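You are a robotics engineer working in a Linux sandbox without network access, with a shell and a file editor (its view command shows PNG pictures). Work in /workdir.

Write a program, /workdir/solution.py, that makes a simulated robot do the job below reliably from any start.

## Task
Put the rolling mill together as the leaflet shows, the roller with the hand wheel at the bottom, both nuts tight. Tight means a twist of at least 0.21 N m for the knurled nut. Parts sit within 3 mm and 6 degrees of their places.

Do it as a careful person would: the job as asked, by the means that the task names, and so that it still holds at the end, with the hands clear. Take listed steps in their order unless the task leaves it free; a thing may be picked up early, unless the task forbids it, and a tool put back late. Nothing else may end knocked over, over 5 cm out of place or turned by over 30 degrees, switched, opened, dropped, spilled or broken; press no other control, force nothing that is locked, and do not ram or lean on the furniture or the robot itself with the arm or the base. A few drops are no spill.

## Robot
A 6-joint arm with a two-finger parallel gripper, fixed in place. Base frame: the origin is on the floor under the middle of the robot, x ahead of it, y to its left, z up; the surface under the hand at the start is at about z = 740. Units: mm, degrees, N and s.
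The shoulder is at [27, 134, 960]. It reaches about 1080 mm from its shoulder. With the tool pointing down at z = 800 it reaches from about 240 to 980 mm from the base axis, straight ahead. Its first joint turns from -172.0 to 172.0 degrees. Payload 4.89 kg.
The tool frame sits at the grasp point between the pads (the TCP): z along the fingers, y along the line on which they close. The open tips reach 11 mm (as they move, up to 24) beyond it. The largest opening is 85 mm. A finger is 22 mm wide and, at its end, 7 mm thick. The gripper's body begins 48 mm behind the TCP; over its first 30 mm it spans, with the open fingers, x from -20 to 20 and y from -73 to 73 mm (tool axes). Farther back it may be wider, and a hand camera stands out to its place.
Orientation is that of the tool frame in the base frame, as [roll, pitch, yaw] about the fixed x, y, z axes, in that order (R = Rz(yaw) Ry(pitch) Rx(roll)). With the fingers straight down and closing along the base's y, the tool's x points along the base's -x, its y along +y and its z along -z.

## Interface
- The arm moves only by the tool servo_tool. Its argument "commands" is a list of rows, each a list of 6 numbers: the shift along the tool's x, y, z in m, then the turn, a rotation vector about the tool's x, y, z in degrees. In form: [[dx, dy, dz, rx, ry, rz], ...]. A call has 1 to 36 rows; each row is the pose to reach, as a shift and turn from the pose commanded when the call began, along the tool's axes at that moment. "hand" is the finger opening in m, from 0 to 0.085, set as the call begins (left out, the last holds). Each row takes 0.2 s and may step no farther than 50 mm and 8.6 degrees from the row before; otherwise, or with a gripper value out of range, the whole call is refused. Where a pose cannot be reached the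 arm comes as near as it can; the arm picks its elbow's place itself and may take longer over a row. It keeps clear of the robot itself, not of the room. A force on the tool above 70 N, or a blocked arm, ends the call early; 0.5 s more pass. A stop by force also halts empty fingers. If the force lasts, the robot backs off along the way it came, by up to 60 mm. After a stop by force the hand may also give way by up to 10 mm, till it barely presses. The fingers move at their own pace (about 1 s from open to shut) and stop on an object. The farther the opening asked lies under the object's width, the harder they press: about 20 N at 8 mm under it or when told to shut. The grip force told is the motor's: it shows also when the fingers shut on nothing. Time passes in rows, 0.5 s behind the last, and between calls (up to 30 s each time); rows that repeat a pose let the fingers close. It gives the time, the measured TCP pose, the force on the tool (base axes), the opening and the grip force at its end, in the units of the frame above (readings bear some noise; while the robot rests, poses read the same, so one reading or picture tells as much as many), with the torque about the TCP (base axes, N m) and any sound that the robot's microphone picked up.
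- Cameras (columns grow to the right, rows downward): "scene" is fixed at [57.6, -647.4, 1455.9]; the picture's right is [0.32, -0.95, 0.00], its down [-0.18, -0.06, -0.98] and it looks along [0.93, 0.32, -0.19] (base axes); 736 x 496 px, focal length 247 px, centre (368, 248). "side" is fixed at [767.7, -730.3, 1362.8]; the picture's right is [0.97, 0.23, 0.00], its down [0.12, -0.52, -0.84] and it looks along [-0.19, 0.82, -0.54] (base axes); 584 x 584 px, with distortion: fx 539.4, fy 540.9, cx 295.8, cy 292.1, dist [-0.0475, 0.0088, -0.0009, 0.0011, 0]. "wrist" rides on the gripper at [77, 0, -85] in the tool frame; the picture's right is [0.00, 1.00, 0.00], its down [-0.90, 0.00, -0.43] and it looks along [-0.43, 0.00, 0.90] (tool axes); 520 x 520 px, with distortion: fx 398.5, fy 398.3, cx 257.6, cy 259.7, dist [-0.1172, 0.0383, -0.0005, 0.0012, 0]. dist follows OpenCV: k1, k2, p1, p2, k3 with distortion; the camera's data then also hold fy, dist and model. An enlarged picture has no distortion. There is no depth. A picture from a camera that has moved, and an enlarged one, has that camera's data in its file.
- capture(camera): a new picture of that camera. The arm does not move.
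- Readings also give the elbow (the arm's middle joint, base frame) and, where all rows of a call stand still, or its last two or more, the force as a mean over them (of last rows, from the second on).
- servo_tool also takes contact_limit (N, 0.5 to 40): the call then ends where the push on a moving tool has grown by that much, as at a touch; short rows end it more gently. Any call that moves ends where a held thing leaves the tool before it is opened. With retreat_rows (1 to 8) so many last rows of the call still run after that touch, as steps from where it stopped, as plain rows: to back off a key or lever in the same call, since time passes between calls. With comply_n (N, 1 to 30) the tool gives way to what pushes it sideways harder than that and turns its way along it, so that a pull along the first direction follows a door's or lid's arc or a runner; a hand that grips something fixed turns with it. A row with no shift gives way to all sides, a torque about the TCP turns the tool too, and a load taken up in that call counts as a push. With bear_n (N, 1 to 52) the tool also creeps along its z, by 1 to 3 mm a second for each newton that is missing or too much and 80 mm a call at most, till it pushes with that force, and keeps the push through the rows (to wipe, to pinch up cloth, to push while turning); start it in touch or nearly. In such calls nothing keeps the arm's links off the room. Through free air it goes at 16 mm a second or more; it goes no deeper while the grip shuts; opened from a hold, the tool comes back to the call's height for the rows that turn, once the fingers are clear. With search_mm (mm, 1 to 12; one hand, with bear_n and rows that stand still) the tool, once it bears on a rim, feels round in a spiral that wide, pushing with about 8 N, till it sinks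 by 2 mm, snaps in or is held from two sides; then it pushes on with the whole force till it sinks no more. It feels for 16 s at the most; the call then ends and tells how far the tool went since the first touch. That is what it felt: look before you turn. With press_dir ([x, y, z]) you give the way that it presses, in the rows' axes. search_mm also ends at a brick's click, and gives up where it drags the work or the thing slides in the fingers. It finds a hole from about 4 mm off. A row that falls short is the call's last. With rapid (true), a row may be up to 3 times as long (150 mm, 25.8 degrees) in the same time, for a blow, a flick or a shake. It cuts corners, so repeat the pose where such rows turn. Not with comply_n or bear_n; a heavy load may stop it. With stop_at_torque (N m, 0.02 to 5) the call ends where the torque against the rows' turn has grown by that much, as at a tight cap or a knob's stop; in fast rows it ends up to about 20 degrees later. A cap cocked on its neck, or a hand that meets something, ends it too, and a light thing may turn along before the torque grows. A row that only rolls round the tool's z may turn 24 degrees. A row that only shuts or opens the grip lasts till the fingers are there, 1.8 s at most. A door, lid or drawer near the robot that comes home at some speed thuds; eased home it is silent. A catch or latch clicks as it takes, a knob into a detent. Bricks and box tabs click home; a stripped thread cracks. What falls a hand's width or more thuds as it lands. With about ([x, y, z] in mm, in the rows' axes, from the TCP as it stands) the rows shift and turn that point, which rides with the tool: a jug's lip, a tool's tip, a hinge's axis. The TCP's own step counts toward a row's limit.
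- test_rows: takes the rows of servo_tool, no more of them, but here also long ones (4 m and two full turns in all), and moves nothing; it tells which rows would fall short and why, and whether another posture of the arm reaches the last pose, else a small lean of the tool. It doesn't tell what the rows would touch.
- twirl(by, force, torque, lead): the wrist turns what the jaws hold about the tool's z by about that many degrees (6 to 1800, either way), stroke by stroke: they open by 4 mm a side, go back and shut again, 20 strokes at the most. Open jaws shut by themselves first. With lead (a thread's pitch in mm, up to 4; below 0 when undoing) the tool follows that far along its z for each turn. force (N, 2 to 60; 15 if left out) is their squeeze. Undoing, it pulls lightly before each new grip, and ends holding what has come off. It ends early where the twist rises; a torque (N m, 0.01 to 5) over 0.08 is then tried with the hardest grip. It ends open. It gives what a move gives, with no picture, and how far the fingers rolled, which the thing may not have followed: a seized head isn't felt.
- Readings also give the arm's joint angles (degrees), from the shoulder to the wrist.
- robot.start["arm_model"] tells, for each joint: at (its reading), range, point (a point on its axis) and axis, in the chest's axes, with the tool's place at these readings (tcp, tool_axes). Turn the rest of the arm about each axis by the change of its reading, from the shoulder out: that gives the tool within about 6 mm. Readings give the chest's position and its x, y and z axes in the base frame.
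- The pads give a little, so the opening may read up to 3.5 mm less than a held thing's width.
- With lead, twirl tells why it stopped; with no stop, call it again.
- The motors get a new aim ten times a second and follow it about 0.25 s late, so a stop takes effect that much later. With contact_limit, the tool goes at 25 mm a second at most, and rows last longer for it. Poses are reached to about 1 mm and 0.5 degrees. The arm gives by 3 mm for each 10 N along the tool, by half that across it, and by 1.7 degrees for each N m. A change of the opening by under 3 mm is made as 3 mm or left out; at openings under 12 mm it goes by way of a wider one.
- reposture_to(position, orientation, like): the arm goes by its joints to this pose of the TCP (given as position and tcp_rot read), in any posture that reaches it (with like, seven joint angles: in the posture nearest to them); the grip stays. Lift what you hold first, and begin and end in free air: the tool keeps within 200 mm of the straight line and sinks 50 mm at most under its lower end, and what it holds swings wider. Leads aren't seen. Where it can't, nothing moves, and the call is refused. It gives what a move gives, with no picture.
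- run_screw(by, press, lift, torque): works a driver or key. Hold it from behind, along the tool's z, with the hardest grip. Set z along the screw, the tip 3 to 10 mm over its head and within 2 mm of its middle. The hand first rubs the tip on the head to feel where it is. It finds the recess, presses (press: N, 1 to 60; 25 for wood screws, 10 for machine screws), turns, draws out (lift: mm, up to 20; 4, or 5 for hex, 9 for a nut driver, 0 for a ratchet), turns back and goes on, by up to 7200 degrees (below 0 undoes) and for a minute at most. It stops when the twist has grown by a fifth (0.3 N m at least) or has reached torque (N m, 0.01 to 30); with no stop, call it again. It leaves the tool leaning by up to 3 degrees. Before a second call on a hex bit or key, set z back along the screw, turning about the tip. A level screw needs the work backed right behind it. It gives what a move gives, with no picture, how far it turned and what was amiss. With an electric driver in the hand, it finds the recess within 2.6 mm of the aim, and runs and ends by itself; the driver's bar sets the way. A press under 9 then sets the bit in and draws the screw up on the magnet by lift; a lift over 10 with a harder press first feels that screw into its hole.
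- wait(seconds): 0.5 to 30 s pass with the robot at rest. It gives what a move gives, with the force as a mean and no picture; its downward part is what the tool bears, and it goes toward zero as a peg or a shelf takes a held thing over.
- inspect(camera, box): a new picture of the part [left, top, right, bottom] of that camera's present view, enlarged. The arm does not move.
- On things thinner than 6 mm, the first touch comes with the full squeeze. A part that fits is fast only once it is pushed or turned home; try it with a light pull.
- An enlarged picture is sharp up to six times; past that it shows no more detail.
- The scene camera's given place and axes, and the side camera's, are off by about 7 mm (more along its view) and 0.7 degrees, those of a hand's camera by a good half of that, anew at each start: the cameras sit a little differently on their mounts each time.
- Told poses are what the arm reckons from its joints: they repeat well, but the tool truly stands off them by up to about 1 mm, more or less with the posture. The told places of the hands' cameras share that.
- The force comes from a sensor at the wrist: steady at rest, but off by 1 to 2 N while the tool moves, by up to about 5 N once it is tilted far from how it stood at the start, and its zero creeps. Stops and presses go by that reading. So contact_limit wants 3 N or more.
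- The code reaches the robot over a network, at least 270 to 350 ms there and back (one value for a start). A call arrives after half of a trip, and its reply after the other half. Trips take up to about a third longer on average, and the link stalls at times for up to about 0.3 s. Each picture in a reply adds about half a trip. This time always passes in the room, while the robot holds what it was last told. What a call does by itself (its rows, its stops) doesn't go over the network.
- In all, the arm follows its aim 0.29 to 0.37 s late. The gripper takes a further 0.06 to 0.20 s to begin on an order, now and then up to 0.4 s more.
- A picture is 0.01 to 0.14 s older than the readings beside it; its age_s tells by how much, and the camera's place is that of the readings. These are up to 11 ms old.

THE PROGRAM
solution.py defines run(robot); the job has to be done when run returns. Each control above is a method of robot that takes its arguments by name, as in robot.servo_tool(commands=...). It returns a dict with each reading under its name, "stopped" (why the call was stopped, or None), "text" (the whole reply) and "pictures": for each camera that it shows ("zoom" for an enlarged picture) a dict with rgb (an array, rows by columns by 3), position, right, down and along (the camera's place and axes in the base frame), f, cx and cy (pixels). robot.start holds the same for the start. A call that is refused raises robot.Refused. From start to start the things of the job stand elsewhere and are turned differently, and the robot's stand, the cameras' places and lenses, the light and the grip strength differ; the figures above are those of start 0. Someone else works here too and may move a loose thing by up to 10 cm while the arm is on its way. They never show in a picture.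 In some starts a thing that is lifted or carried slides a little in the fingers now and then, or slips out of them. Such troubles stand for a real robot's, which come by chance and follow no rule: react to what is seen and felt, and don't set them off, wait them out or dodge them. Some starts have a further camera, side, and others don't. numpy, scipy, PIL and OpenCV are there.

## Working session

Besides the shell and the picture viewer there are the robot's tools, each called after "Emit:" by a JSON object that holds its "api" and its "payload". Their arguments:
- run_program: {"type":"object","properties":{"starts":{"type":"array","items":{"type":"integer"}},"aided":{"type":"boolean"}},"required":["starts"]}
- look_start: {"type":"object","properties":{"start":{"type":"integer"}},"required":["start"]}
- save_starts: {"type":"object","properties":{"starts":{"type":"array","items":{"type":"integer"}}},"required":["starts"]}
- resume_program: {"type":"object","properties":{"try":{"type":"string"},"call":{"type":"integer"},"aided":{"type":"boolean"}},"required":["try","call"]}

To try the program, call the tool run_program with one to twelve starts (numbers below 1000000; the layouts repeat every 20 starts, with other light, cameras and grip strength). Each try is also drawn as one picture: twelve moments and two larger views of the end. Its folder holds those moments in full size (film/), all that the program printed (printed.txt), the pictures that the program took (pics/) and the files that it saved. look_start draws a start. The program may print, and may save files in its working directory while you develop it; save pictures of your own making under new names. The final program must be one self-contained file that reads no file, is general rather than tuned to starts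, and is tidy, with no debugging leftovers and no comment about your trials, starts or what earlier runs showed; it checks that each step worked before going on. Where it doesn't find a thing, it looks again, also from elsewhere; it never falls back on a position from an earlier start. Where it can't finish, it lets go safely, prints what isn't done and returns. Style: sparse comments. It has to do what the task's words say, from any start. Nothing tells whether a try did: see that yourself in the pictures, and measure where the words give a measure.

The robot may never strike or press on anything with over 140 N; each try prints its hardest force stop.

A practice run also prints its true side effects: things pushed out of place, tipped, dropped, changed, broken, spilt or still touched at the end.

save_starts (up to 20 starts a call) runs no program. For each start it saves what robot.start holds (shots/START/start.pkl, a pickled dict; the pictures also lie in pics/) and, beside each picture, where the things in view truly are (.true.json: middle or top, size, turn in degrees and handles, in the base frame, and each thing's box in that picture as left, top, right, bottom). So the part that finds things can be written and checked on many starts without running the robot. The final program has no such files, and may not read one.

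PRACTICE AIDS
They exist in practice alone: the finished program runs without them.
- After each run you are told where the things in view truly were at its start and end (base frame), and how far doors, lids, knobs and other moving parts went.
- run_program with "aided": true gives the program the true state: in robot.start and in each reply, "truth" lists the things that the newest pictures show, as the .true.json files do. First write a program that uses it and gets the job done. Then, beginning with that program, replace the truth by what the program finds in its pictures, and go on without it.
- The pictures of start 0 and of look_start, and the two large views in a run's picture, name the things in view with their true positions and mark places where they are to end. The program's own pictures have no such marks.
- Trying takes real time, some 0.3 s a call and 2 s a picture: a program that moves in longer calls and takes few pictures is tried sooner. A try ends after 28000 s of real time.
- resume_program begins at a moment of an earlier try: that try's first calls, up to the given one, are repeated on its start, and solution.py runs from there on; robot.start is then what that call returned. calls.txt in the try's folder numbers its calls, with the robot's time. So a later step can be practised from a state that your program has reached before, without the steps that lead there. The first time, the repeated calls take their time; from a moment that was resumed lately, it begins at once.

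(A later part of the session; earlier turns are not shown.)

Emit:
{"api": "run_program", "payload": {"starts": [240,241,242,243,244,245,246,247,248,249,250,251]}}

```text
start 240: the program ran to its end; ended at 986 s after 311 calls; force stops 0; side effects: none; picture: runs/021_start240/film.png
truly, at the start (base frame, mm): bronze saddle middle [555.0, -88.0, 758.0], turned 17.0 degrees; bronze saddle middle [723.0, 52.0, 758.0], turned 114.0 degrees; spring block middle [672.0, -206.0, 765.0], turned -72.0 degrees; spring block middle [909.0, 5.0, 756.0], turned 149.0 degrees; pressure block middle [686.0, -16.0, 759.0], turned 0.0 degrees; pressure block middle [789.0, 85.0, 750.0], turned -86.0 degrees; plain roller middle [505.0, 262.0, 780.0], turned -136.0 degrees; pattern roller middle [436.0, 210.0, 780.0], turned -135.0 degrees; mill yoke middle [390.0, 136.0, 764.0], turned -45.0 degrees; feed table middle [723.0, -168.0, 763.0], turned -45.0 degrees; knurled nut middle [611.0, -153.0, 756.0], turned -60.0 degrees; knurled nut middle [671.0, -117.0, 756.0], turned -45.0 degrees; mill frame middle [599.0, 76.0, 808.0], turned -45.0 degrees; beige job board middle [574.0, 51.0, 760.0], turned -45.0 degrees; rolling mill leaflet middle [776.0, 274.0, 873.0], turned -44.0 degrees
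truly, at the end (base frame, mm): bronze saddle middle [635.0, 53.0, 788.0], turned -45.0 degrees; bronze saddle middle [576.0, 113.0, 788.0], turned 135.0 degrees; spring block middle [576.0, 112.0, 813.0], turned -45.0 degrees; spring block middle [636.0, 53.0, 813.0], turned 135.0 degrees; pressure block middle [577.0, 112.0, 840.0], turned 135.0 degrees; pressure block middle [635.0, 53.0, 840.0], turned 135.0 degrees; plain roller middle [614.0, 74.0, 796.0], turned -148.0 degrees; pattern roller middle [606.0, 82.0, 829.0], turned -138.0 degrees; mill yoke middle [605.0, 83.0, 856.0], turned -45.0 degrees; feed table middle [576.0, 53.0, 809.0], turned -45.0 degrees; knurled nut middle [622.0, 39.0, 868.0], turned -78.0 degrees; knurled nut middle [590.0, 126.0, 868.0], turned -37.0 degrees; mill frame middle [599.0, 76.0, 808.0], turned -45.0 degrees; beige job board middle [574.0, 51.0, 760.0], turned -45.0 degrees; rolling mill leaflet middle [776.0, 274.0, 873.0], turned -44.0 degrees
Nut tight: 0.39 N m.
Nut tight: 0.33 N m.
The mill is put together.

start 241: the program ran to its end; ended at 1019 s after 358 calls; force stops 0; side effects: none; picture: runs/021_start241/film.png
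truly, at the start (base frame, mm): bronze saddle middle [797.0, -110.0, 758.0], turned 50.0 degrees; bronze saddle middle [677.0, 258.0, 749.0], turned 63.0 degrees; spring block middle [565.0, 32.0, 765.0], turned -146.0 degrees; spring block middle [864.0, 81.0, 750.0], turned -174.0 degrees; pressure block middle [606.0, -36.0, 759.0], turned 46.0 degrees; pressure block middle [820.0, -17.0, 759.0], turned -173.0 degrees; plain roller middle [505.0, 333.0, 780.0], turned -136.0 degrees; pattern roller middle [436.0, 281.0, 780.0], turned -135.0 degrees; mill yoke middle [390.0, 206.0, 764.0], turned -45.0 degrees; feed table middle [723.0, -98.0, 763.0], turned -45.0 degrees; knurled nut middle [692.0, -31.0, 756.0], turned -8.0 degrees; knurled nut middle [695.0, -145.0, 756.0], turned -85.0 degrees; beige job board middle [574.0, 122.0, 760.0], turned -45.0 degrees; mill frame middle [599.0, 146.0, 808.0], turned -45.0 degrees
truly, at the end (base frame, mm): bronze saddle middle [636.0, 123.0, 788.0], turned 136.0 degrees; bronze saddle middle [576.0, 183.0, 788.0], turned 134.0 degrees; spring block middle [576.0, 183.0, 813.0], turned 135.0 degrees; spring block middle [635.0, 124.0, 813.0], turned -45.0 degrees; pressure block middle [577.0, 183.0, 840.0], turned 135.0 degrees; pressure block middle [636.0, 123.0, 840.0], turned 135.0 degrees; plain roller middle [614.0, 145.0, 796.0], turned -147.0 degrees; pattern roller middle [606.0, 153.0, 829.0], turned -138.0 degrees; mill yoke middle [605.0, 154.0, 856.0], turned -45.0 degrees; feed table middle [577.0, 124.0, 809.0], turned -45.0 degrees; knurled nut middle [590.0, 197.0, 868.0], turned 1.0 degrees; knurled nut middle [622.0, 110.0, 868.0], turned -101.0 degrees; mill frame middle [599.0, 146.0,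 808.0], turned -45.0 degrees; beige job board middle [574.0, 122.0, 760.0], turned -45.0 degrees; rolling mill leaflet middle [801.0, 324.0, 873.0], turned -46.0 degrees
Starting the step anew: the spring block slipped out of the fingers.
Nut tight: 0.24 N m.
Nut tight: 0.28 N m.
The mill is put together.

start 242: the program ran to its end; ended at 1016 s after 337 calls; force stops 0; side effects: none; picture: runs/021_start242/film.png
truly, at the start (base frame, mm): bronze saddle middle [524.0, -405.0, 757.0], turned 24.0 degrees; bronze saddle middle [736.0, -35.0, 758.0], turned 161.0 degrees; spring block middle [476.0, -287.0, 765.0], turned -71.0 degrees; spring block middle [734.0, -389.0, 765.0], turned 166.0 degrees; pressure block middle [524.0, -151.0, 759.0], turned -5.0 degrees; pressure block middle [758.0, -327.0, 755.0], turned -63.0 degrees; plain roller middle [692.0, 128.0, 780.0], turned 179.0 degrees; pattern roller middle [607.0, 140.0, 780.0], turned -180.0 degrees; mill yoke middle [522.0, 120.0, 764.0], turned -90.0 degrees; feed table middle [542.0, -330.0, 763.0], turned -90.0 degrees; knurled nut middle [427.0, -185.0, 754.0], turned -93.0 degrees; knurled nut middle [455.0, -236.0, 756.0], turned -163.0 degrees; mill frame middle [627.0, -70.0, 808.0], turned -90.0 degrees; beige job board middle [592.0, -70.0, 760.0], turned -90.0 degrees
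truly, at the end (base frame, mm): bronze saddle middle [637.0, -112.0, 788.0], turned 90.0 degrees; bronze saddle middle [637.0, -28.0, 788.0], turned 90.0 degrees; spring block middle [637.0, -28.0, 813.0], turned -90.0 degrees; spring block middle [637.0, -112.0, 813.0], turned 90.0 degrees; pressure block middle [637.0, -28.0, 840.0], turned 90.0 degrees; pressure block middle [637.0, -112.0, 840.0], turned -90.0 degrees; plain roller middle [637.0, -81.0, 796.0], turned 168.0 degrees; pattern roller middle [637.0, -70.0, 829.0], turned 177.0 degrees; mill yoke middle [637.0, -70.0, 856.0], turned -90.0 degrees; feed table middle [595.0, -70.0, 809.0], turned -90.0 degrees; knurled nut middle [656.0, -28.0, 868.0], turned 105.0 degrees; knurled nut middle [618.0, -112.0, 868.0], turned 158.0 degrees; mill frame middle [627.0, -70.0, 808.0], turned -90.0 degrees; beige job board middle [592.0, -70.0, 760.0], turned -90.0 degrees; rolling mill leaflet middle [883.0, -48.0, 873.0], turned -93.0 degrees
Nut tight: 0.34 N m.
Nut tight: 0.38 N m.
The mill is put together.

start 243: the program ran to its end; ended at 882 s after 263 calls; force stops 0; side effects: none; picture: runs/021_start243/film.png
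truly, at the start (base frame, mm): bronze saddle middle [773.0, -204.0, 758.0], turned 139.0 degrees; bronze saddle middle [746.0, 64.0, 758.0], turned 95.0 degrees; spring block middle [740.0, -57.0, 765.0], turned 57.0 degrees; spring block middle [755.0, 163.0, 761.0], turned 116.0 degrees; pressure block middle [537.0, 25.0, 759.0], turned -125.0 degrees; pressure block middle [834.0, -20.0, 759.0], turned 92.0 degrees; plain roller middle [540.0, 297.0, 780.0], turned -136.0 degrees; pattern roller middle [472.0, 245.0, 780.0], turned -135.0 degrees; mill yoke middle [426.0, 171.0, 764.0], turned -45.0 degrees; feed table middle [758.0, -133.0, 763.0], turned -45.0 degrees; knurled nut middle [598.0, -37.0, 756.0], turned -173.0 degrees; knurled nut middle [702.0, -186.0, 756.0], turned 127.0 degrees; mill frame middle [634.0, 111.0, 808.0], turned -45.0 degrees; beige job board middle [610.0, 86.0, 760.0], turned -45.0 degrees
truly, at the end (base frame, mm): bronze saddle middle [671.0, 89.0, 788.0], turned 135.0 degrees; bronze saddle middle [612.0, 148.0, 788.0], turned -44.0 degrees; spring block middle [611.0, 148.0, 813.0], turned 135.0 degrees; spring block middle [671.0, 88.0, 813.0], turned 135.0 degrees; pressure block middle [612.0, 148.0, 840.0], turned -45.0 degrees; pressure block middle [671.0, 89.0, 840.0], turned 135.0 degrees; plain roller middle [650.0, 110.0, 796.0], turned -148.0 degrees; pattern roller middle [641.0, 118.0, 829.0], turned -138.0 degrees; mill yoke middle [642.0, 118.0, 856.0], turned -45.0 degrees; feed table middle [612.0, 89.0, 809.0], turned -45.0 degrees; knurled nut middle [625.0, 161.0, 868.0], turned -167.0 degrees; knurled nut middle [658.0, 75.0, 868.0], turned 91.0 degrees; mill frame middle [634.0, 111.0, 808.0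], turned -45.0 degrees; beige job board middle [610.0, 86.0, 760.0], turned -45.0 degrees; rolling mill leaflet middle [860.0, 250.0, 873.0], turned -44.0 degrees
Nut tight: 0.43 N m.
Nut tight: 0.51 N m.
The mill is put together.

start 244: the program ran to its end; ended at 1025 s after 317 calls; force stops 0; side effects: none; picture: runs/021_start244/film.png
truly, at the start (base frame, mm): bronze saddle middle [523.0, 67.0, 758.0], turned 178.0 degrees; bronze saddle middle [684.0, 239.0, 755.0], turned 167.0 degrees; spring block middle [486.0, -55.0, 750.0], turned -31.0 degrees; spring block middle [849.0, 7.0, 765.0], turned 105.0 degrees; pressure block middle [795.0, -121.0, 759.0], turned -59.0 degrees; pressure block middle [718.0, 151.0, 759.0], turned -141.0 degrees; plain roller middle [505.0, 333.0, 780.0], turned -136.0 degrees; pattern roller middle [436.0, 281.0, 780.0], turned -135.0 degrees; mill yoke middle [390.0, 206.0, 764.0], turned -45.0 degrees; feed table middle [723.0, -98.0, 763.0], turned -45.0 degrees; knurled nut middle [658.0, -57.0, 756.0], turned 5.0 degrees; knurled nut middle [653.0, -151.0, 756.0], turned 173.0 degrees; mill frame middle [599.0, 146.0, 808.0], turned -45.0 degrees; beige job board middle [574.0, 122.0, 760.0], turned -45.0 degrees
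truly, at the end (base frame, mm): bronze saddle middle [577.0, 183.0, 788.0], turned 136.0 degrees; bronze saddle middle [636.0, 124.0, 788.0], turned 135.0 degrees; spring block middle [577.0, 183.0, 813.0], turned -45.0 degrees; spring block middle [636.0, 124.0, 813.0], turned 135.0 degrees; pressure block middle [636.0, 124.0, 840.0], turned -45.0 degrees; pressure block middle [577.0, 183.0, 840.0], turned -45.0 degrees; plain roller middle [614.0, 146.0, 796.0], turned -147.0 degrees; pattern roller middle [606.0, 154.0, 829.0], turned -137.0 degrees; mill yoke middle [606.0, 153.0, 856.0], turned -45.0 degrees; feed table middle [576.0, 124.0, 809.0], turned -45.0 degrees; knurled nut middle [590.0, 197.0, 868.0], turned 14.0 degrees; knurled nut middle [622.0, 110.0, 868.0], turned 152.0 degrees; mill frame middle [599.0, 146.0, 808.0], turned -45.0 degrees; beige job board middle [574.0, 122.0, 760.0], turned -45.0 degrees; rolling mill leaflet middle [787.0, 323.0, 873.0], turned -46.0 degrees
Nut tight: 0.41 N m.
Nut tight: 0.42 N m.
The mill is put together.

start 245: the program ran to its end; ended at 903 s after 289 calls; force stops 0; side effects: none; picture: runs/021_start245/film.png
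truly, at the start (base frame, mm): bronze saddle middle [950.0, -189.0, 756.0], turned 76.0 degrees; bronze saddle middle [809.0, -4.0, 758.0], turned 116.0 degrees; spring block middle [581.0, -91.0, 765.0], turned 90.0 degrees; spring block middle [884.0, -1.0, 765.0], turned -141.0 degrees; pressure block middle [718.0, -103.0, 759.0], turned -124.0 degrees; pressure block middle [871.0, 49.0, 755.0], turned -35.0 degrees; plain roller middle [611.0, 227.0, 780.0], turned -136.0 degrees; pattern roller middle [542.0, 175.0, 780.0], turned -135.0 degrees; mill yoke middle [496.0, 100.0, 764.0], turned -45.0 degrees; feed table middle [829.0, -204.0, 763.0], turned -45.0 degrees; knurled nut middle [728.0, -173.0, 756.0], turned 165.0 degrees; knurled nut middle [746.0, -250.0, 756.0], turned 41.0 degrees; mill frame middle [705.0, 40.0, 808.0], turned -45.0 degrees; beige job board middle [680.0, 16.0, 760.0], turned -45.0 degrees
truly, at the end (base frame, mm): bronze saddle middle [742.0, 18.0, 788.0], turned 135.0 degrees; bronze saddle middle [682.0, 77.0, 788.0], turned 135.0 degrees; spring block middle [683.0, 77.0, 813.0], turned 135.0 degrees; spring block middle [742.0, 18.0, 813.0], turned 135.0 degrees; pressure block middle [682.0, 77.0, 840.0], turned -45.0 degrees; pressure block middle [742.0, 17.0, 840.0], turned -45.0 degrees; plain roller middle [720.0, 40.0, 796.0], turned -147.0 degrees; pattern roller middle [712.0, 48.0, 829.0], turned -138.0 degrees; mill yoke middle [712.0, 48.0, 856.0], turned -45.0 degrees; feed table middle [682.0, 18.0, 809.0], turned -45.0 degrees; knurled nut middle [696.0, 91.0, 868.0], turned -179.0 degrees; knurled nut middle [728.0, 4.0, 868.0], turned 26.0 degrees; mill frame middle [705.0, 40.0, 808.0], turned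 -45.0 degrees; beige job board middle [680.0, 16.0, 760.0], turned -45.0 degrees; rolling mill leaflet middle [883.0, 235.0, 873.0], turned -44.0 degrees
Nut tight: 0.34 N m.
Nut tight: 0.35 N m.
The mill is put together.

start 246: the program ran to its end; ended at 894 s after 261 calls; force stops 0; side effects: none; picture: runs/021_start246/film.png
truly, at the start (base frame, mm): bronze saddle middle [663.0, -91.0, 758.0], turned 81.0 degrees; bronze saddle middle [1044.0, -51.0, 755.0], turned 178.0 degrees; spring block middle [882.0, -277.0, 765.0], turned 142.0 degrees; spring block middle [917.0, 35.0, 765.0], turned -95.0 degrees; pressure block middle [790.0, -175.0, 759.0], turned 40.0 degrees; pressure block middle [933.0, -45.0, 759.0], turned -56.0 degrees; plain roller middle [681.0, 227.0, 780.0], turned -136.0 degrees; pattern roller middle [613.0, 175.0, 780.0], turned -135.0 degrees; mill yoke middle [567.0, 100.0, 764.0], turned -45.0 degrees; feed table middle [899.0, -204.0, 763.0], turned -45.0 degrees; knurled nut middle [842.0, -93.0, 756.0], turned 40.0 degrees; knurled nut middle [844.0, -251.0, 756.0], turned 57.0 degrees
truly, at the end (base frame, mm): bronze saddle middle [753.0, 77.0, 788.0], turned 135.0 degrees; bronze saddle middle [813.0, 18.0, 788.0], turned -45.0 degrees; spring block middle [813.0, 17.0, 813.0], turned 135.0 degrees; spring block middle [753.0, 77.0, 813.0], turned -44.0 degrees; pressure block middle [813.0, 17.0, 840.0], turned -45.0 degrees; pressure block middle [753.0, 77.0, 840.0], turned -45.0 degrees; plain roller middle [791.0, 39.0, 796.0], turned -147.0 degrees; pattern roller middle [783.0, 47.0, 829.0], turned -138.0 degrees; mill yoke middle [782.0, 48.0, 856.0], turned -45.0 degrees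; feed table middle [754.0, 18.0, 809.0], turned -45.0 degrees; knurled nut middle [767.0, 91.0, 868.0], turned 51.0 degrees; knurled nut middle [799.0, 4.0, 868.0], turned 33.0 degrees; mill frame middle [776.0, 40.0, 808.0], turned -45.0 degrees; beige job board middle [751.0, 16.0, 760.0], turned -45.0 degrees; rolling mill leaflet middle [908.0, 279.0, 873.0], turned -40.0 degrees
Nut tight: 0.33 N m.
Nut tight: 0.44 N m.
The mill is put together.

start 247: the program ran to its end; ended at 1044 s after 327 calls; force stops 0; side effects: none; picture: runs/021_start247/film.png
truly, at the start (base frame, mm): bronze saddle middle [294.0, -487.0, 758.0], turned 61.0 degrees; bronze saddle middle [616.0, -666.0, 750.0], turned 18.0 degrees; spring block middle [334.0, -610.0, 765.0], turned 89.0 degrees; spring block middle [615.0, -601.0, 756.0], turned -80.0 degrees; pressure block middle [310.0, -804.0, 759.0], turned 120.0 degrees; pressure block middle [667.0, -767.0, 750.0], turned 131.0 degrees; plain roller middle [542.0, -321.0, 780.0], turned 179.0 degrees; pattern roller middle [457.0, -310.0, 780.0], turned -180.0 degrees; mill yoke middle [372.0, -330.0, 764.0], turned -90.0 degrees; feed table middle [392.0, -780.0, 763.0], turned -90.0 degrees; knurled nut middle [365.0, -662.0, 756.0], turned -45.0 degrees; knurled nut middle [336.0, -732.0, 756.0], turned -102.0 degrees
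truly, at the end (base frame, mm): bronze saddle middle [488.0, -478.0, 788.0], turned 90.0 degrees; bronze saddle middle [487.0, -562.0, 788.0], turned 90.0 degrees; spring block middle [488.0, -562.0, 813.0], turned 90.0 degrees; spring block middle [488.0, -478.0, 813.0], turned -90.0 degrees; pressure block middle [487.0, -478.0, 840.0], turned 90.0 degrees; pressure block middle [488.0, -562.0, 840.0], turned 90.0 degrees; plain roller middle [487.0, -531.0, 796.0], turned 168.0 degrees; pattern roller middle [488.0, -520.0, 829.0], turned 177.0 degrees; mill yoke middle [487.0, -520.0, 856.0], turned -91.0 degrees; feed table middle [446.0, -520.0, 809.0], turned -90.0 degrees; knurled nut middle [506.0, -478.0, 868.0], turned -39.0 degrees; knurled nut middle [468.0, -562.0, 868.0], turned -91.0 degrees; mill frame middle [477.0, -520.0, 808.0], turned -90.0 degrees; beige job board middle [442.0, -520.0, 760.0], turned -90.0 degrees; rolling mill leaflet middle [742.0, -520.0, 873.0], turned -90.0 degrees
Starting the step anew: the pressure block is no longer where it was.
Nut tight: 0.33 N m.
Nut tight: 0.34 N m.
The mill is put together.

start 248: the program ran to its end; ended at 940 s after 301 calls; force stops 0; side effects: none; picture: runs/021_start248/film.png
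truly, at the start (base frame, mm): bronze saddle middle [535.0, 81.0, 758.0], turned 117.0 degrees; bronze saddle middle [994.0, -76.0, 755.0], turned -65.0 degrees; spring block middle [663.0, -175.0, 765.0], turned -8.0 degrees; spring block middle [870.0, 61.0, 756.0], turned 27.0 degrees; pressure block middle [858.0, -149.0, 759.0], turned 7.0 degrees; pressure block middle [764.0, 142.0, 759.0], turned 87.0 degrees; plain roller middle [575.0, 262.0, 780.0], turned -136.0 degrees; pattern roller middle [507.0, 210.0, 780.0], turned -135.0 degrees; mill yoke middle [461.0, 136.0, 764.0], turned -45.0 degrees; feed table middle [793.0, -168.0, 763.0], turned -45.0 degrees; knurled nut middle [667.0, -90.0, 756.0], turned 156.0 degrees; knurled nut middle [736.0, -132.0, 756.0], turned -67.0 degrees; beige job board middle [645.0, 51.0, 760.0], turned -45.0 degrees; mill frame middle [670.0, 76.0, 808.0], turned -45.0 degrees
truly, at the end (base frame, mm): bronze saddle middle [647.0, 113.0, 788.0], turned 135.0 degrees; bronze saddle middle [707.0, 53.0, 788.0], turned -45.0 degrees; spring block middle [706.0, 53.0, 813.0], turned -45.0 degrees; spring block middle [647.0, 112.0, 813.0], turned 135.0 degrees; pressure block middle [706.0, 53.0, 840.0], turned -46.0 degrees; pressure block middle [647.0, 112.0, 840.0], turned 135.0 degrees; plain roller middle [685.0, 75.0, 796.0], turned -147.0 degrees; pattern roller middle [676.0, 83.0, 829.0], turned -137.0 degrees; mill yoke middle [676.0, 83.0, 856.0], turned -45.0 degrees; feed table middle [647.0, 54.0, 809.0], turned -45.0 degrees; knurled nut middle [661.0, 126.0, 868.0], turned 163.0 degrees; knurled nut middle [693.0, 40.0, 868.0], turned -84.0 degrees; mill frame middle [670.0, 76.0, 808.0], turned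 -45.0 degrees; beige job board middle [645.0, 51.0, 760.0], turned -45.0 degrees; rolling mill leaflet middle [847.0, 270.0, 873.0], turned -45.0 degrees
Starting the step anew: the bronze saddle slipped out of the fingers.
Starting the step anew: the bronze saddle slipped out of the fingers.
Nut tight: 0.41 N m.
Nut tight: 0.36 N m.
The mill is put together.

start 249: the program ran to its end; ended at 1286 s after 448 calls; force stops 0; side effects: none; picture: runs/021_start249/film.png
truly, at the start (base frame, mm): bronze saddle middle [611.0, -88.0, 758.0], turned -69.0 degrees; bronze saddle middle [868.0, -99.0, 758.0], turned -102.0 degrees; spring block middle [798.0, -332.0, 765.0], turned 133.0 degrees; spring block middle [707.0, 113.0, 765.0], turned -83.0 degrees; pressure block middle [762.0, -295.0, 759.0], turned -14.0 degrees; pressure block middle [961.0, -185.0, 755.0], turned 78.0 degrees; plain roller middle [575.0, 191.0, 780.0], turned -136.0 degrees; pattern roller middle [507.0, 139.0, 780.0], turned -135.0 degrees; mill yoke middle [461.0, 65.0, 764.0], turned -45.0 degrees; feed table middle [793.0, -239.0, 763.0], turned -45.0 degrees; knurled nut middle [721.0, -169.0, 756.0], turned 136.0 degrees; knurled nut middle [661.0, -260.0, 752.0], turned 165.0 degrees; mill frame middle [670.0, 5.0, 808.0], turned -45.0 degrees; beige job board middle [645.0, -20.0, 760.0], turned -45.0 degrees
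truly, at the end (base frame, mm): bronze saddle middle [647.0, 41.0, 788.0], turned -45.0 degrees; bronze saddle middle [706.0, -18.0, 788.0], turned -45.0 degrees; spring block middle [707.0, -17.0, 813.0], turned -45.0 degrees; spring block middle [648.0, 42.0, 813.0], turned -45.0 degrees; pressure block middle [647.0, 42.0, 840.0], turned -45.0 degrees; pressure block middle [707.0, -18.0, 840.0], turned 135.0 degrees; plain roller middle [685.0, 4.0, 796.0], turned -147.0 degrees; pattern roller middle [677.0, 12.0, 829.0], turned -138.0 degrees; mill yoke middle [677.0, 11.0, 856.0], turned -45.0 degrees; feed table middle [647.0, -18.0, 809.0], turned -45.0 degrees; knurled nut middle [661.0, 55.0, 868.0], turned 137.0 degrees; knurled nut middle [693.0, -31.0, 868.0], turned 54.0 degrees; mill frame middle [670.0, 5.0, 808.0], turned -45.0 degrees; beige job board middle [645.0, -20.0, 760.0], turned -45.0 degrees; rolling mill leaflet middle [778.0, 245.0, 873.0], turned -46.0 degrees
Starting the step anew: the spring block slipped out of the fingers.
Nut tight: 0.33 N m.
Starting the step anew: the knurled nut slipped out of the fingers.
Starting the step anew: the knurled nut slipped out of the fingers.
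Starting the step anew: the knurled nut slipped out of the fingers.
Starting the step anew: the knurled nut is no longer where it was.
Nut tight: 0.35 N m.
The mill is put together.

start 250: the program ran to its end; ended at 1002 s after 312 calls; force stops 0; side effects: none; picture: runs/021_start250/film.png
truly, at the start (base frame, mm): bronze saddle middle [565.0, 95.0, 758.0], turned -8.0 degrees; bronze saddle middle [871.0, 141.0, 749.0], turned -140.0 degrees; spring block middle [687.0, -16.0, 765.0], turned -136.0 degrees; spring block middle [800.0, 201.0, 761.0], turned -15.0 degrees; pressure block middle [713.0, -165.0, 755.0], turned -40.0 degrees; pressure block middle [757.0, 264.0, 750.0], turned -100.0 degrees; plain roller middle [611.0, 297.0, 780.0], turned -136.0 degrees; pattern roller middle [542.0, 245.0, 780.0], turned -135.0 degrees; mill yoke middle [496.0, 171.0, 764.0], turned -45.0 degrees; feed table middle [829.0, -133.0, 763.0], turned -45.0 degrees; knurled nut middle [646.0, -101.0, 753.0], turned -37.0 degrees; knurled nut middle [758.0, -37.0, 756.0], turned -80.0 degrees
truly, at the end (base frame, mm): bronze saddle middle [683.0, 148.0, 788.0], turned -45.0 degrees; bronze saddle middle [742.0, 89.0, 788.0], turned -45.0 degrees; spring block middle [742.0, 89.0, 813.0], turned 135.0 degrees; spring block middle [683.0, 148.0, 813.0], turned -45.0 degrees; pressure block middle [742.0, 88.0, 840.0], turned -45.0 degrees; pressure block middle [683.0, 148.0, 840.0], turned 135.0 degrees; plain roller middle [721.0, 110.0, 796.0], turned -147.0 degrees; pattern roller middle [712.0, 118.0, 829.0], turned -138.0 degrees; mill yoke middle [712.0, 118.0, 856.0], turned -45.0 degrees; feed table middle [683.0,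 89.0, 809.0], turned -45.0 degrees; knurled nut middle [728.0, 75.0, 868.0], turned 43.0 degrees; knurled nut middle [696.0, 161.0, 868.0], turned -71.0 degrees; mill frame middle [705.0, 111.0, 808.0], turned -45.0 degrees; beige job board middle [680.0, 86.0, 760.0], turned -45.0 degrees; rolling mill leaflet middle [892.0, 298.0, 873.0], turned -45.0 degrees
Nut tight: 0.34 N m.
Nut tight: 0.31 N m.
The mill is put together.

start 251: the program ran to its end; ended at 1031 s after 340 calls; force stops 0; side effects: none; picture: runs/021_start251/film.png
truly, at the start (base frame, mm): bronze saddle middle [681.0, -59.0, 758.0], turned 139.0 degrees; bronze saddle middle [1030.0, -191.0, 753.0], turned 152.0 degrees; spring block middle [743.0, -265.0, 761.0], turned 123.0 degrees; spring block middle [934.0, 20.0, 750.0], turned -172.0 degrees; pressure block middle [729.0, -217.0, 759.0], turned 99.0 degrees; pressure block middle [827.0, 111.0, 750.0], turned 69.0 degrees; plain roller middle [646.0, 191.0, 780.0], turned -136.0 degrees; pattern roller middle [578.0, 139.0, 780.0], turned -135.0 degrees; mill yoke middle [532.0, 65.0, 764.0], turned -45.0 degrees; feed table middle [864.0, -239.0, 763.0], turned -45.0 degrees; knurled nut middle [784.0, -151.0, 756.0], turned -150.0 degrees; knurled nut middle [781.0, -307.0, 753.0], turned 23.0 degrees; mill frame middle [740.0, 5.0, 808.0], turned -45.0 degrees; beige job board middle [716.0, -20.0, 760.0], turned -45.0 degrees
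truly, at the end (base frame, mm): bronze saddle middle [718.0, 41.0, 788.0], turned 135.0 degrees; bronze saddle middle [777.0, -18.0, 788.0], turned 135.0 degrees; spring block middle [777.0, -18.0, 813.0], turned 135.0 degrees; spring block middle [718.0, 42.0, 813.0], turned -45.0 degrees; pressure block middle [777.0, -18.0, 840.0], turned 135.0 degrees; pressure block middle [718.0, 42.0, 840.0], turned 135.0 degrees; plain roller middle [756.0, 4.0, 796.0], turned -147.0 degrees; pattern roller middle [748.0, 12.0, 829.0], turned -139.0 degrees; mill yoke middle [747.0, 12.0, 856.0], turned -45.0 degrees; feed table middle [718.0, -17.0, 809.0], turned -45.0 degrees; knurled nut middle [731.0, 55.0, 868.0], turned -141.0 degrees; knurled nut middle [764.0, -31.0, 868.0], turned 64.0 degrees; mill frame middle [740.0, 5.0, 808.0], turned -45.0 degrees; beige job board middle [716.0, -20.0, 760.0], turned -45.0 degrees; rolling mill leaflet middle [919.0, 207.0, 873.0], turned -45.0 degrees
Nut tight: 0.33 N m.
Nut tight: 0.30 N m.
The mill is put together.
```

```bash
cd /workdir; cmp core.py solution.py && echo same; wc solution.py; ls runs | tail -15; grep -n "open(\|imwrite\|pickle\|truth" solution.py | head; python3 -m py_compile solution.py && echo ok
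```

```text
same
 1574 10343 79625 solution.py
020_start230
020_start231
020_start232
021_start240
021_start241
021_start242
021_start243
021_start244
021_start245
021_start246
021_start247
021_start248
021_start249
021_start250
021_start251
ok
```

View /workdir/runs/021_start241/film.png

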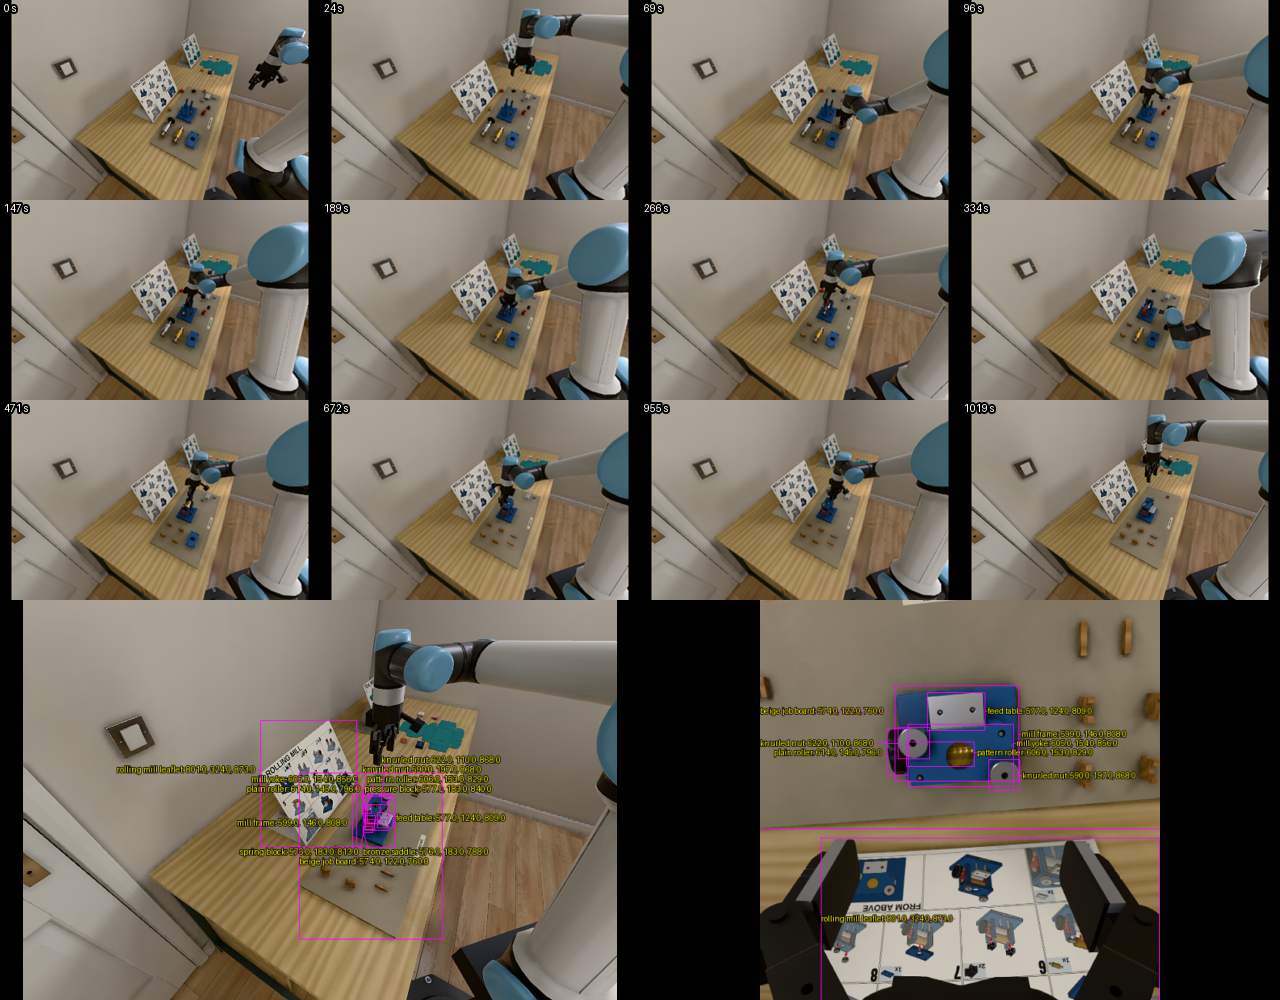

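```bash
cd /workdir; cat runs/021_start241/printed.txt | cut -c1-220 | tail -40; grep -n "def screw" -A75 solution.py; for i in $(seq 240 251); do echo "== $i"; grep -i "N m\|twist\|tight" runs/021_start$i/printed.txt | cut -c1-160; done
```

```text
Starting the step anew: the spring block slipped out of the fingers.
Nut tight: 0.24 N m.
Nut tight: 0.28 N m.
The mill is put together.
1506:    def screw(self, place):
1507-        """Runs the nut down its stud, keeping the fingers level with it; returns the twist that it was given."""
1508-        arm, height, sunk, most = self.arm, max(self.offset(place)[2], 0), 0, 0
1509-        start = arm.T @ shift(self.held[:2, 3], 0)
1510-        for _ in range(6):
1511-            reply = arm.twirl(by=1800, force=20, lead=1)
1512-            sunk = min(sunk + reply['fingers rolled'] / 360, height)
1513-            if reply['stopped']:
1514-                arm.roll_to(-30)
1515-            arm.move([shift(-sunk * Z) @ NUT.nearest(start, arm.T)], stride=3, contact_limit=10)
1516-            most = max(most, self.tighten()) if reply['stopped'] else most
1517-            if most >= TIGHT:
1518-                break
1519-        return most
1520-
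1521-    def attempt(self, kind, place):
1522-        room = self.room
1523-        self.goal = room.mill @ place
1524-        if kind is not NUT and any(room.is_at(kind, t.T, place) for t in room.loose(kind)):
1525-            self.left_at = self.goal[:3, 3]
1526-            return
1527-        self.fetch(kind)
1528-        if kind is not NUT or np.any(np.abs(self.offset(place)) > (2, 2, ENTRY[NUT] + 2)):
1529-            self.insert(place)
1530-        if kind is NUT:
1531-            self.twist = self.screw(place)
1532-            if self.twist < SEATED:
1533-                room.things.append(Thing(kind, shift(3 * Z) @ room.mill @ place))
1534-        self.let_go()
1535-
1536-    def step(self, kind, place):
1537-        """Fits one part; after a mishap it frees the hand, looks round and begins anew."""
1538-        room, scout = self.room, self.scout
1539-        self.left_at, self.twist = None, 0
1540-        for again in range(12):
1541-            try:
1542-                if again:
1543-                    self.free_hand()
1544-                    scout.review_mill()
1545-                if again > 1:
1546-                    scout.find_leaflet()
1547-                scout.survey([kind], self.left_at)
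1548-                self.attempt(kind, place)
1549-            except self.mishaps as mishap:
1550-                print(f'Starting the step anew: {mishap}.')
1551-            near = self.left_at is not None and np.hypot(*(self.left_at - (room.mill @ place)[:3, 3])[:2]) < 30
1552-            if near and not self.part and (kind is not NUT or self.twist >= SEATED) and scout.confirm(kind, place):
1553-                return
1554-        raise Trouble(f'the {kind.name} could not be fitted')
1555-
1556-
1557-def run(robot):
1558-    job, steps = Job(robot), list(STEPS)
1559-    try:
1560-        job.scout.find_mill()
1561-        if not job.scout.find_leaflet():
1562-            raise Trouble('the leaflet was not found, so it is not safe to reach down')
1563-        job.scout.survey([kind for kind, _ in STEPS])
1564-        while steps:
1565-            job.step(steps[0][0], shift(steps[0][1]))
1566-            if steps.pop(0)[0] is NUT:
1567-                print(f'Nut {"tight" if job.twist >= TIGHT else "seated but maybe not tight"}: {job.twist:.2f} N m.')
1568-        print('The mill is put together.')
1569-    except job.mishaps as mishap:
1570-        print(f'Stopped: {mishap}. Not fitted: {", ".join(kind.name for kind, _ in steps)}.')
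1571-        job.free_hand()
1572-    if job.room.things:
1573-        with contextlib.suppress(*job.mishaps):
1574-            job.scout.face(apply(job.room.mill, 60 * Z), 350)
== 240
Nut tight: 0.39 N m.
Nut tight: 0.33 N m.
== 241
Nut tight: 0.24 N m.
Nut tight: 0.28 N m.
== 242
Nut tight: 0.34 N m.
Nut tight: 0.38 N m.
== 243
Nut tight: 0.43 N m.
Nut tight: 0.51 N m.
== 244
Nut tight: 0.41 N m.
Nut tight: 0.42 N m.
== 245
Nut tight: 0.34 N m.
Nut tight: 0.35 N m.
== 246
Nut tight: 0.33 N m.
Nut tight: 0.44 N m.
== 247
Nut tight: 0.33 N m.
Nut tight: 0.34 N m.
== 248
Nut tight: 0.41 N m.
Nut tight: 0.36 N m.
== 249
Nut tight: 0.33 N m.
Nut tight: 0.35 N m.
== 250
Nut tight: 0.34 N m.
Nut tight: 0.31 N m.
== 251
Nut tight: 0.33 N m.
Nut tight: 0.30 N m.
```

```bash
cd /workdir; ls runs/021_start241; tail -60 runs/021_start241/calls.txt | cut -c1-260
```

```text
calls.txt
film
film.png
pics
printed.txt
solution.py
299 763.6 s servo_tool
300 766.3 s servo_tool
301 770.7 s servo_tool
302 771.0 s inspect
303 773.0 s servo_tool
304 773.3 s inspect
305 775.3 s servo_tool
306 777.2 s servo_tool
307 842.2 s twirl
308 843.6 s servo_tool
309 906.6 s twirl
310 908.0 s servo_tool
311 944.1 s twirl
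312 945.9 s servo_tool
313 947.2 s servo_tool
314 948.8 s servo_tool
315 950.1 s servo_tool
316 951.5 s servo_tool
317 952.8 s servo_tool
318 954.2 s servo_tool
319 955.5 s servo_tool
320 956.8 s servo_tool
321 958.1 s servo_tool
322 959.5 s servo_tool
323 960.9 s servo_tool
324 962.2 s servo_tool
325 963.5 s servo_tool
326 964.8 s servo_tool
327 966.2 s servo_tool
328 967.5 s servo_tool
329 968.9 s servo_tool
330 970.2 s servo_tool
331 971.5 s servo_tool
332 972.9 s servo_tool
333 974.2 s servo_tool
334 975.6 s servo_tool
335 976.9 s servo_tool
336 978.3 s servo_tool
337 979.7 s servo_tool
338 981.0 s servo_tool
339 982.4 s servo_tool
340 983.8 s servo_tool
341 985.7 s servo_tool
342 986.1 s inspect
343 990.1 s servo_tool
344 990.4 s inspect
345 992.0 s servo_tool
346 995.2 s servo_tool
347 996.7 s servo_tool
348 999.4 s servo_tool
349 1003.4 s servo_tool
350 1003.7 s inspect
351 1006.4 s servo_tool
352 1006.7 s inspect
353 1008.6 s servo_tool
354 1012.2 s servo_tool
355 1014.2 s servo_tool
356 1016.2 s servo_tool
357 1016.5 s inspect
358 1019.3 s servo_tool
```

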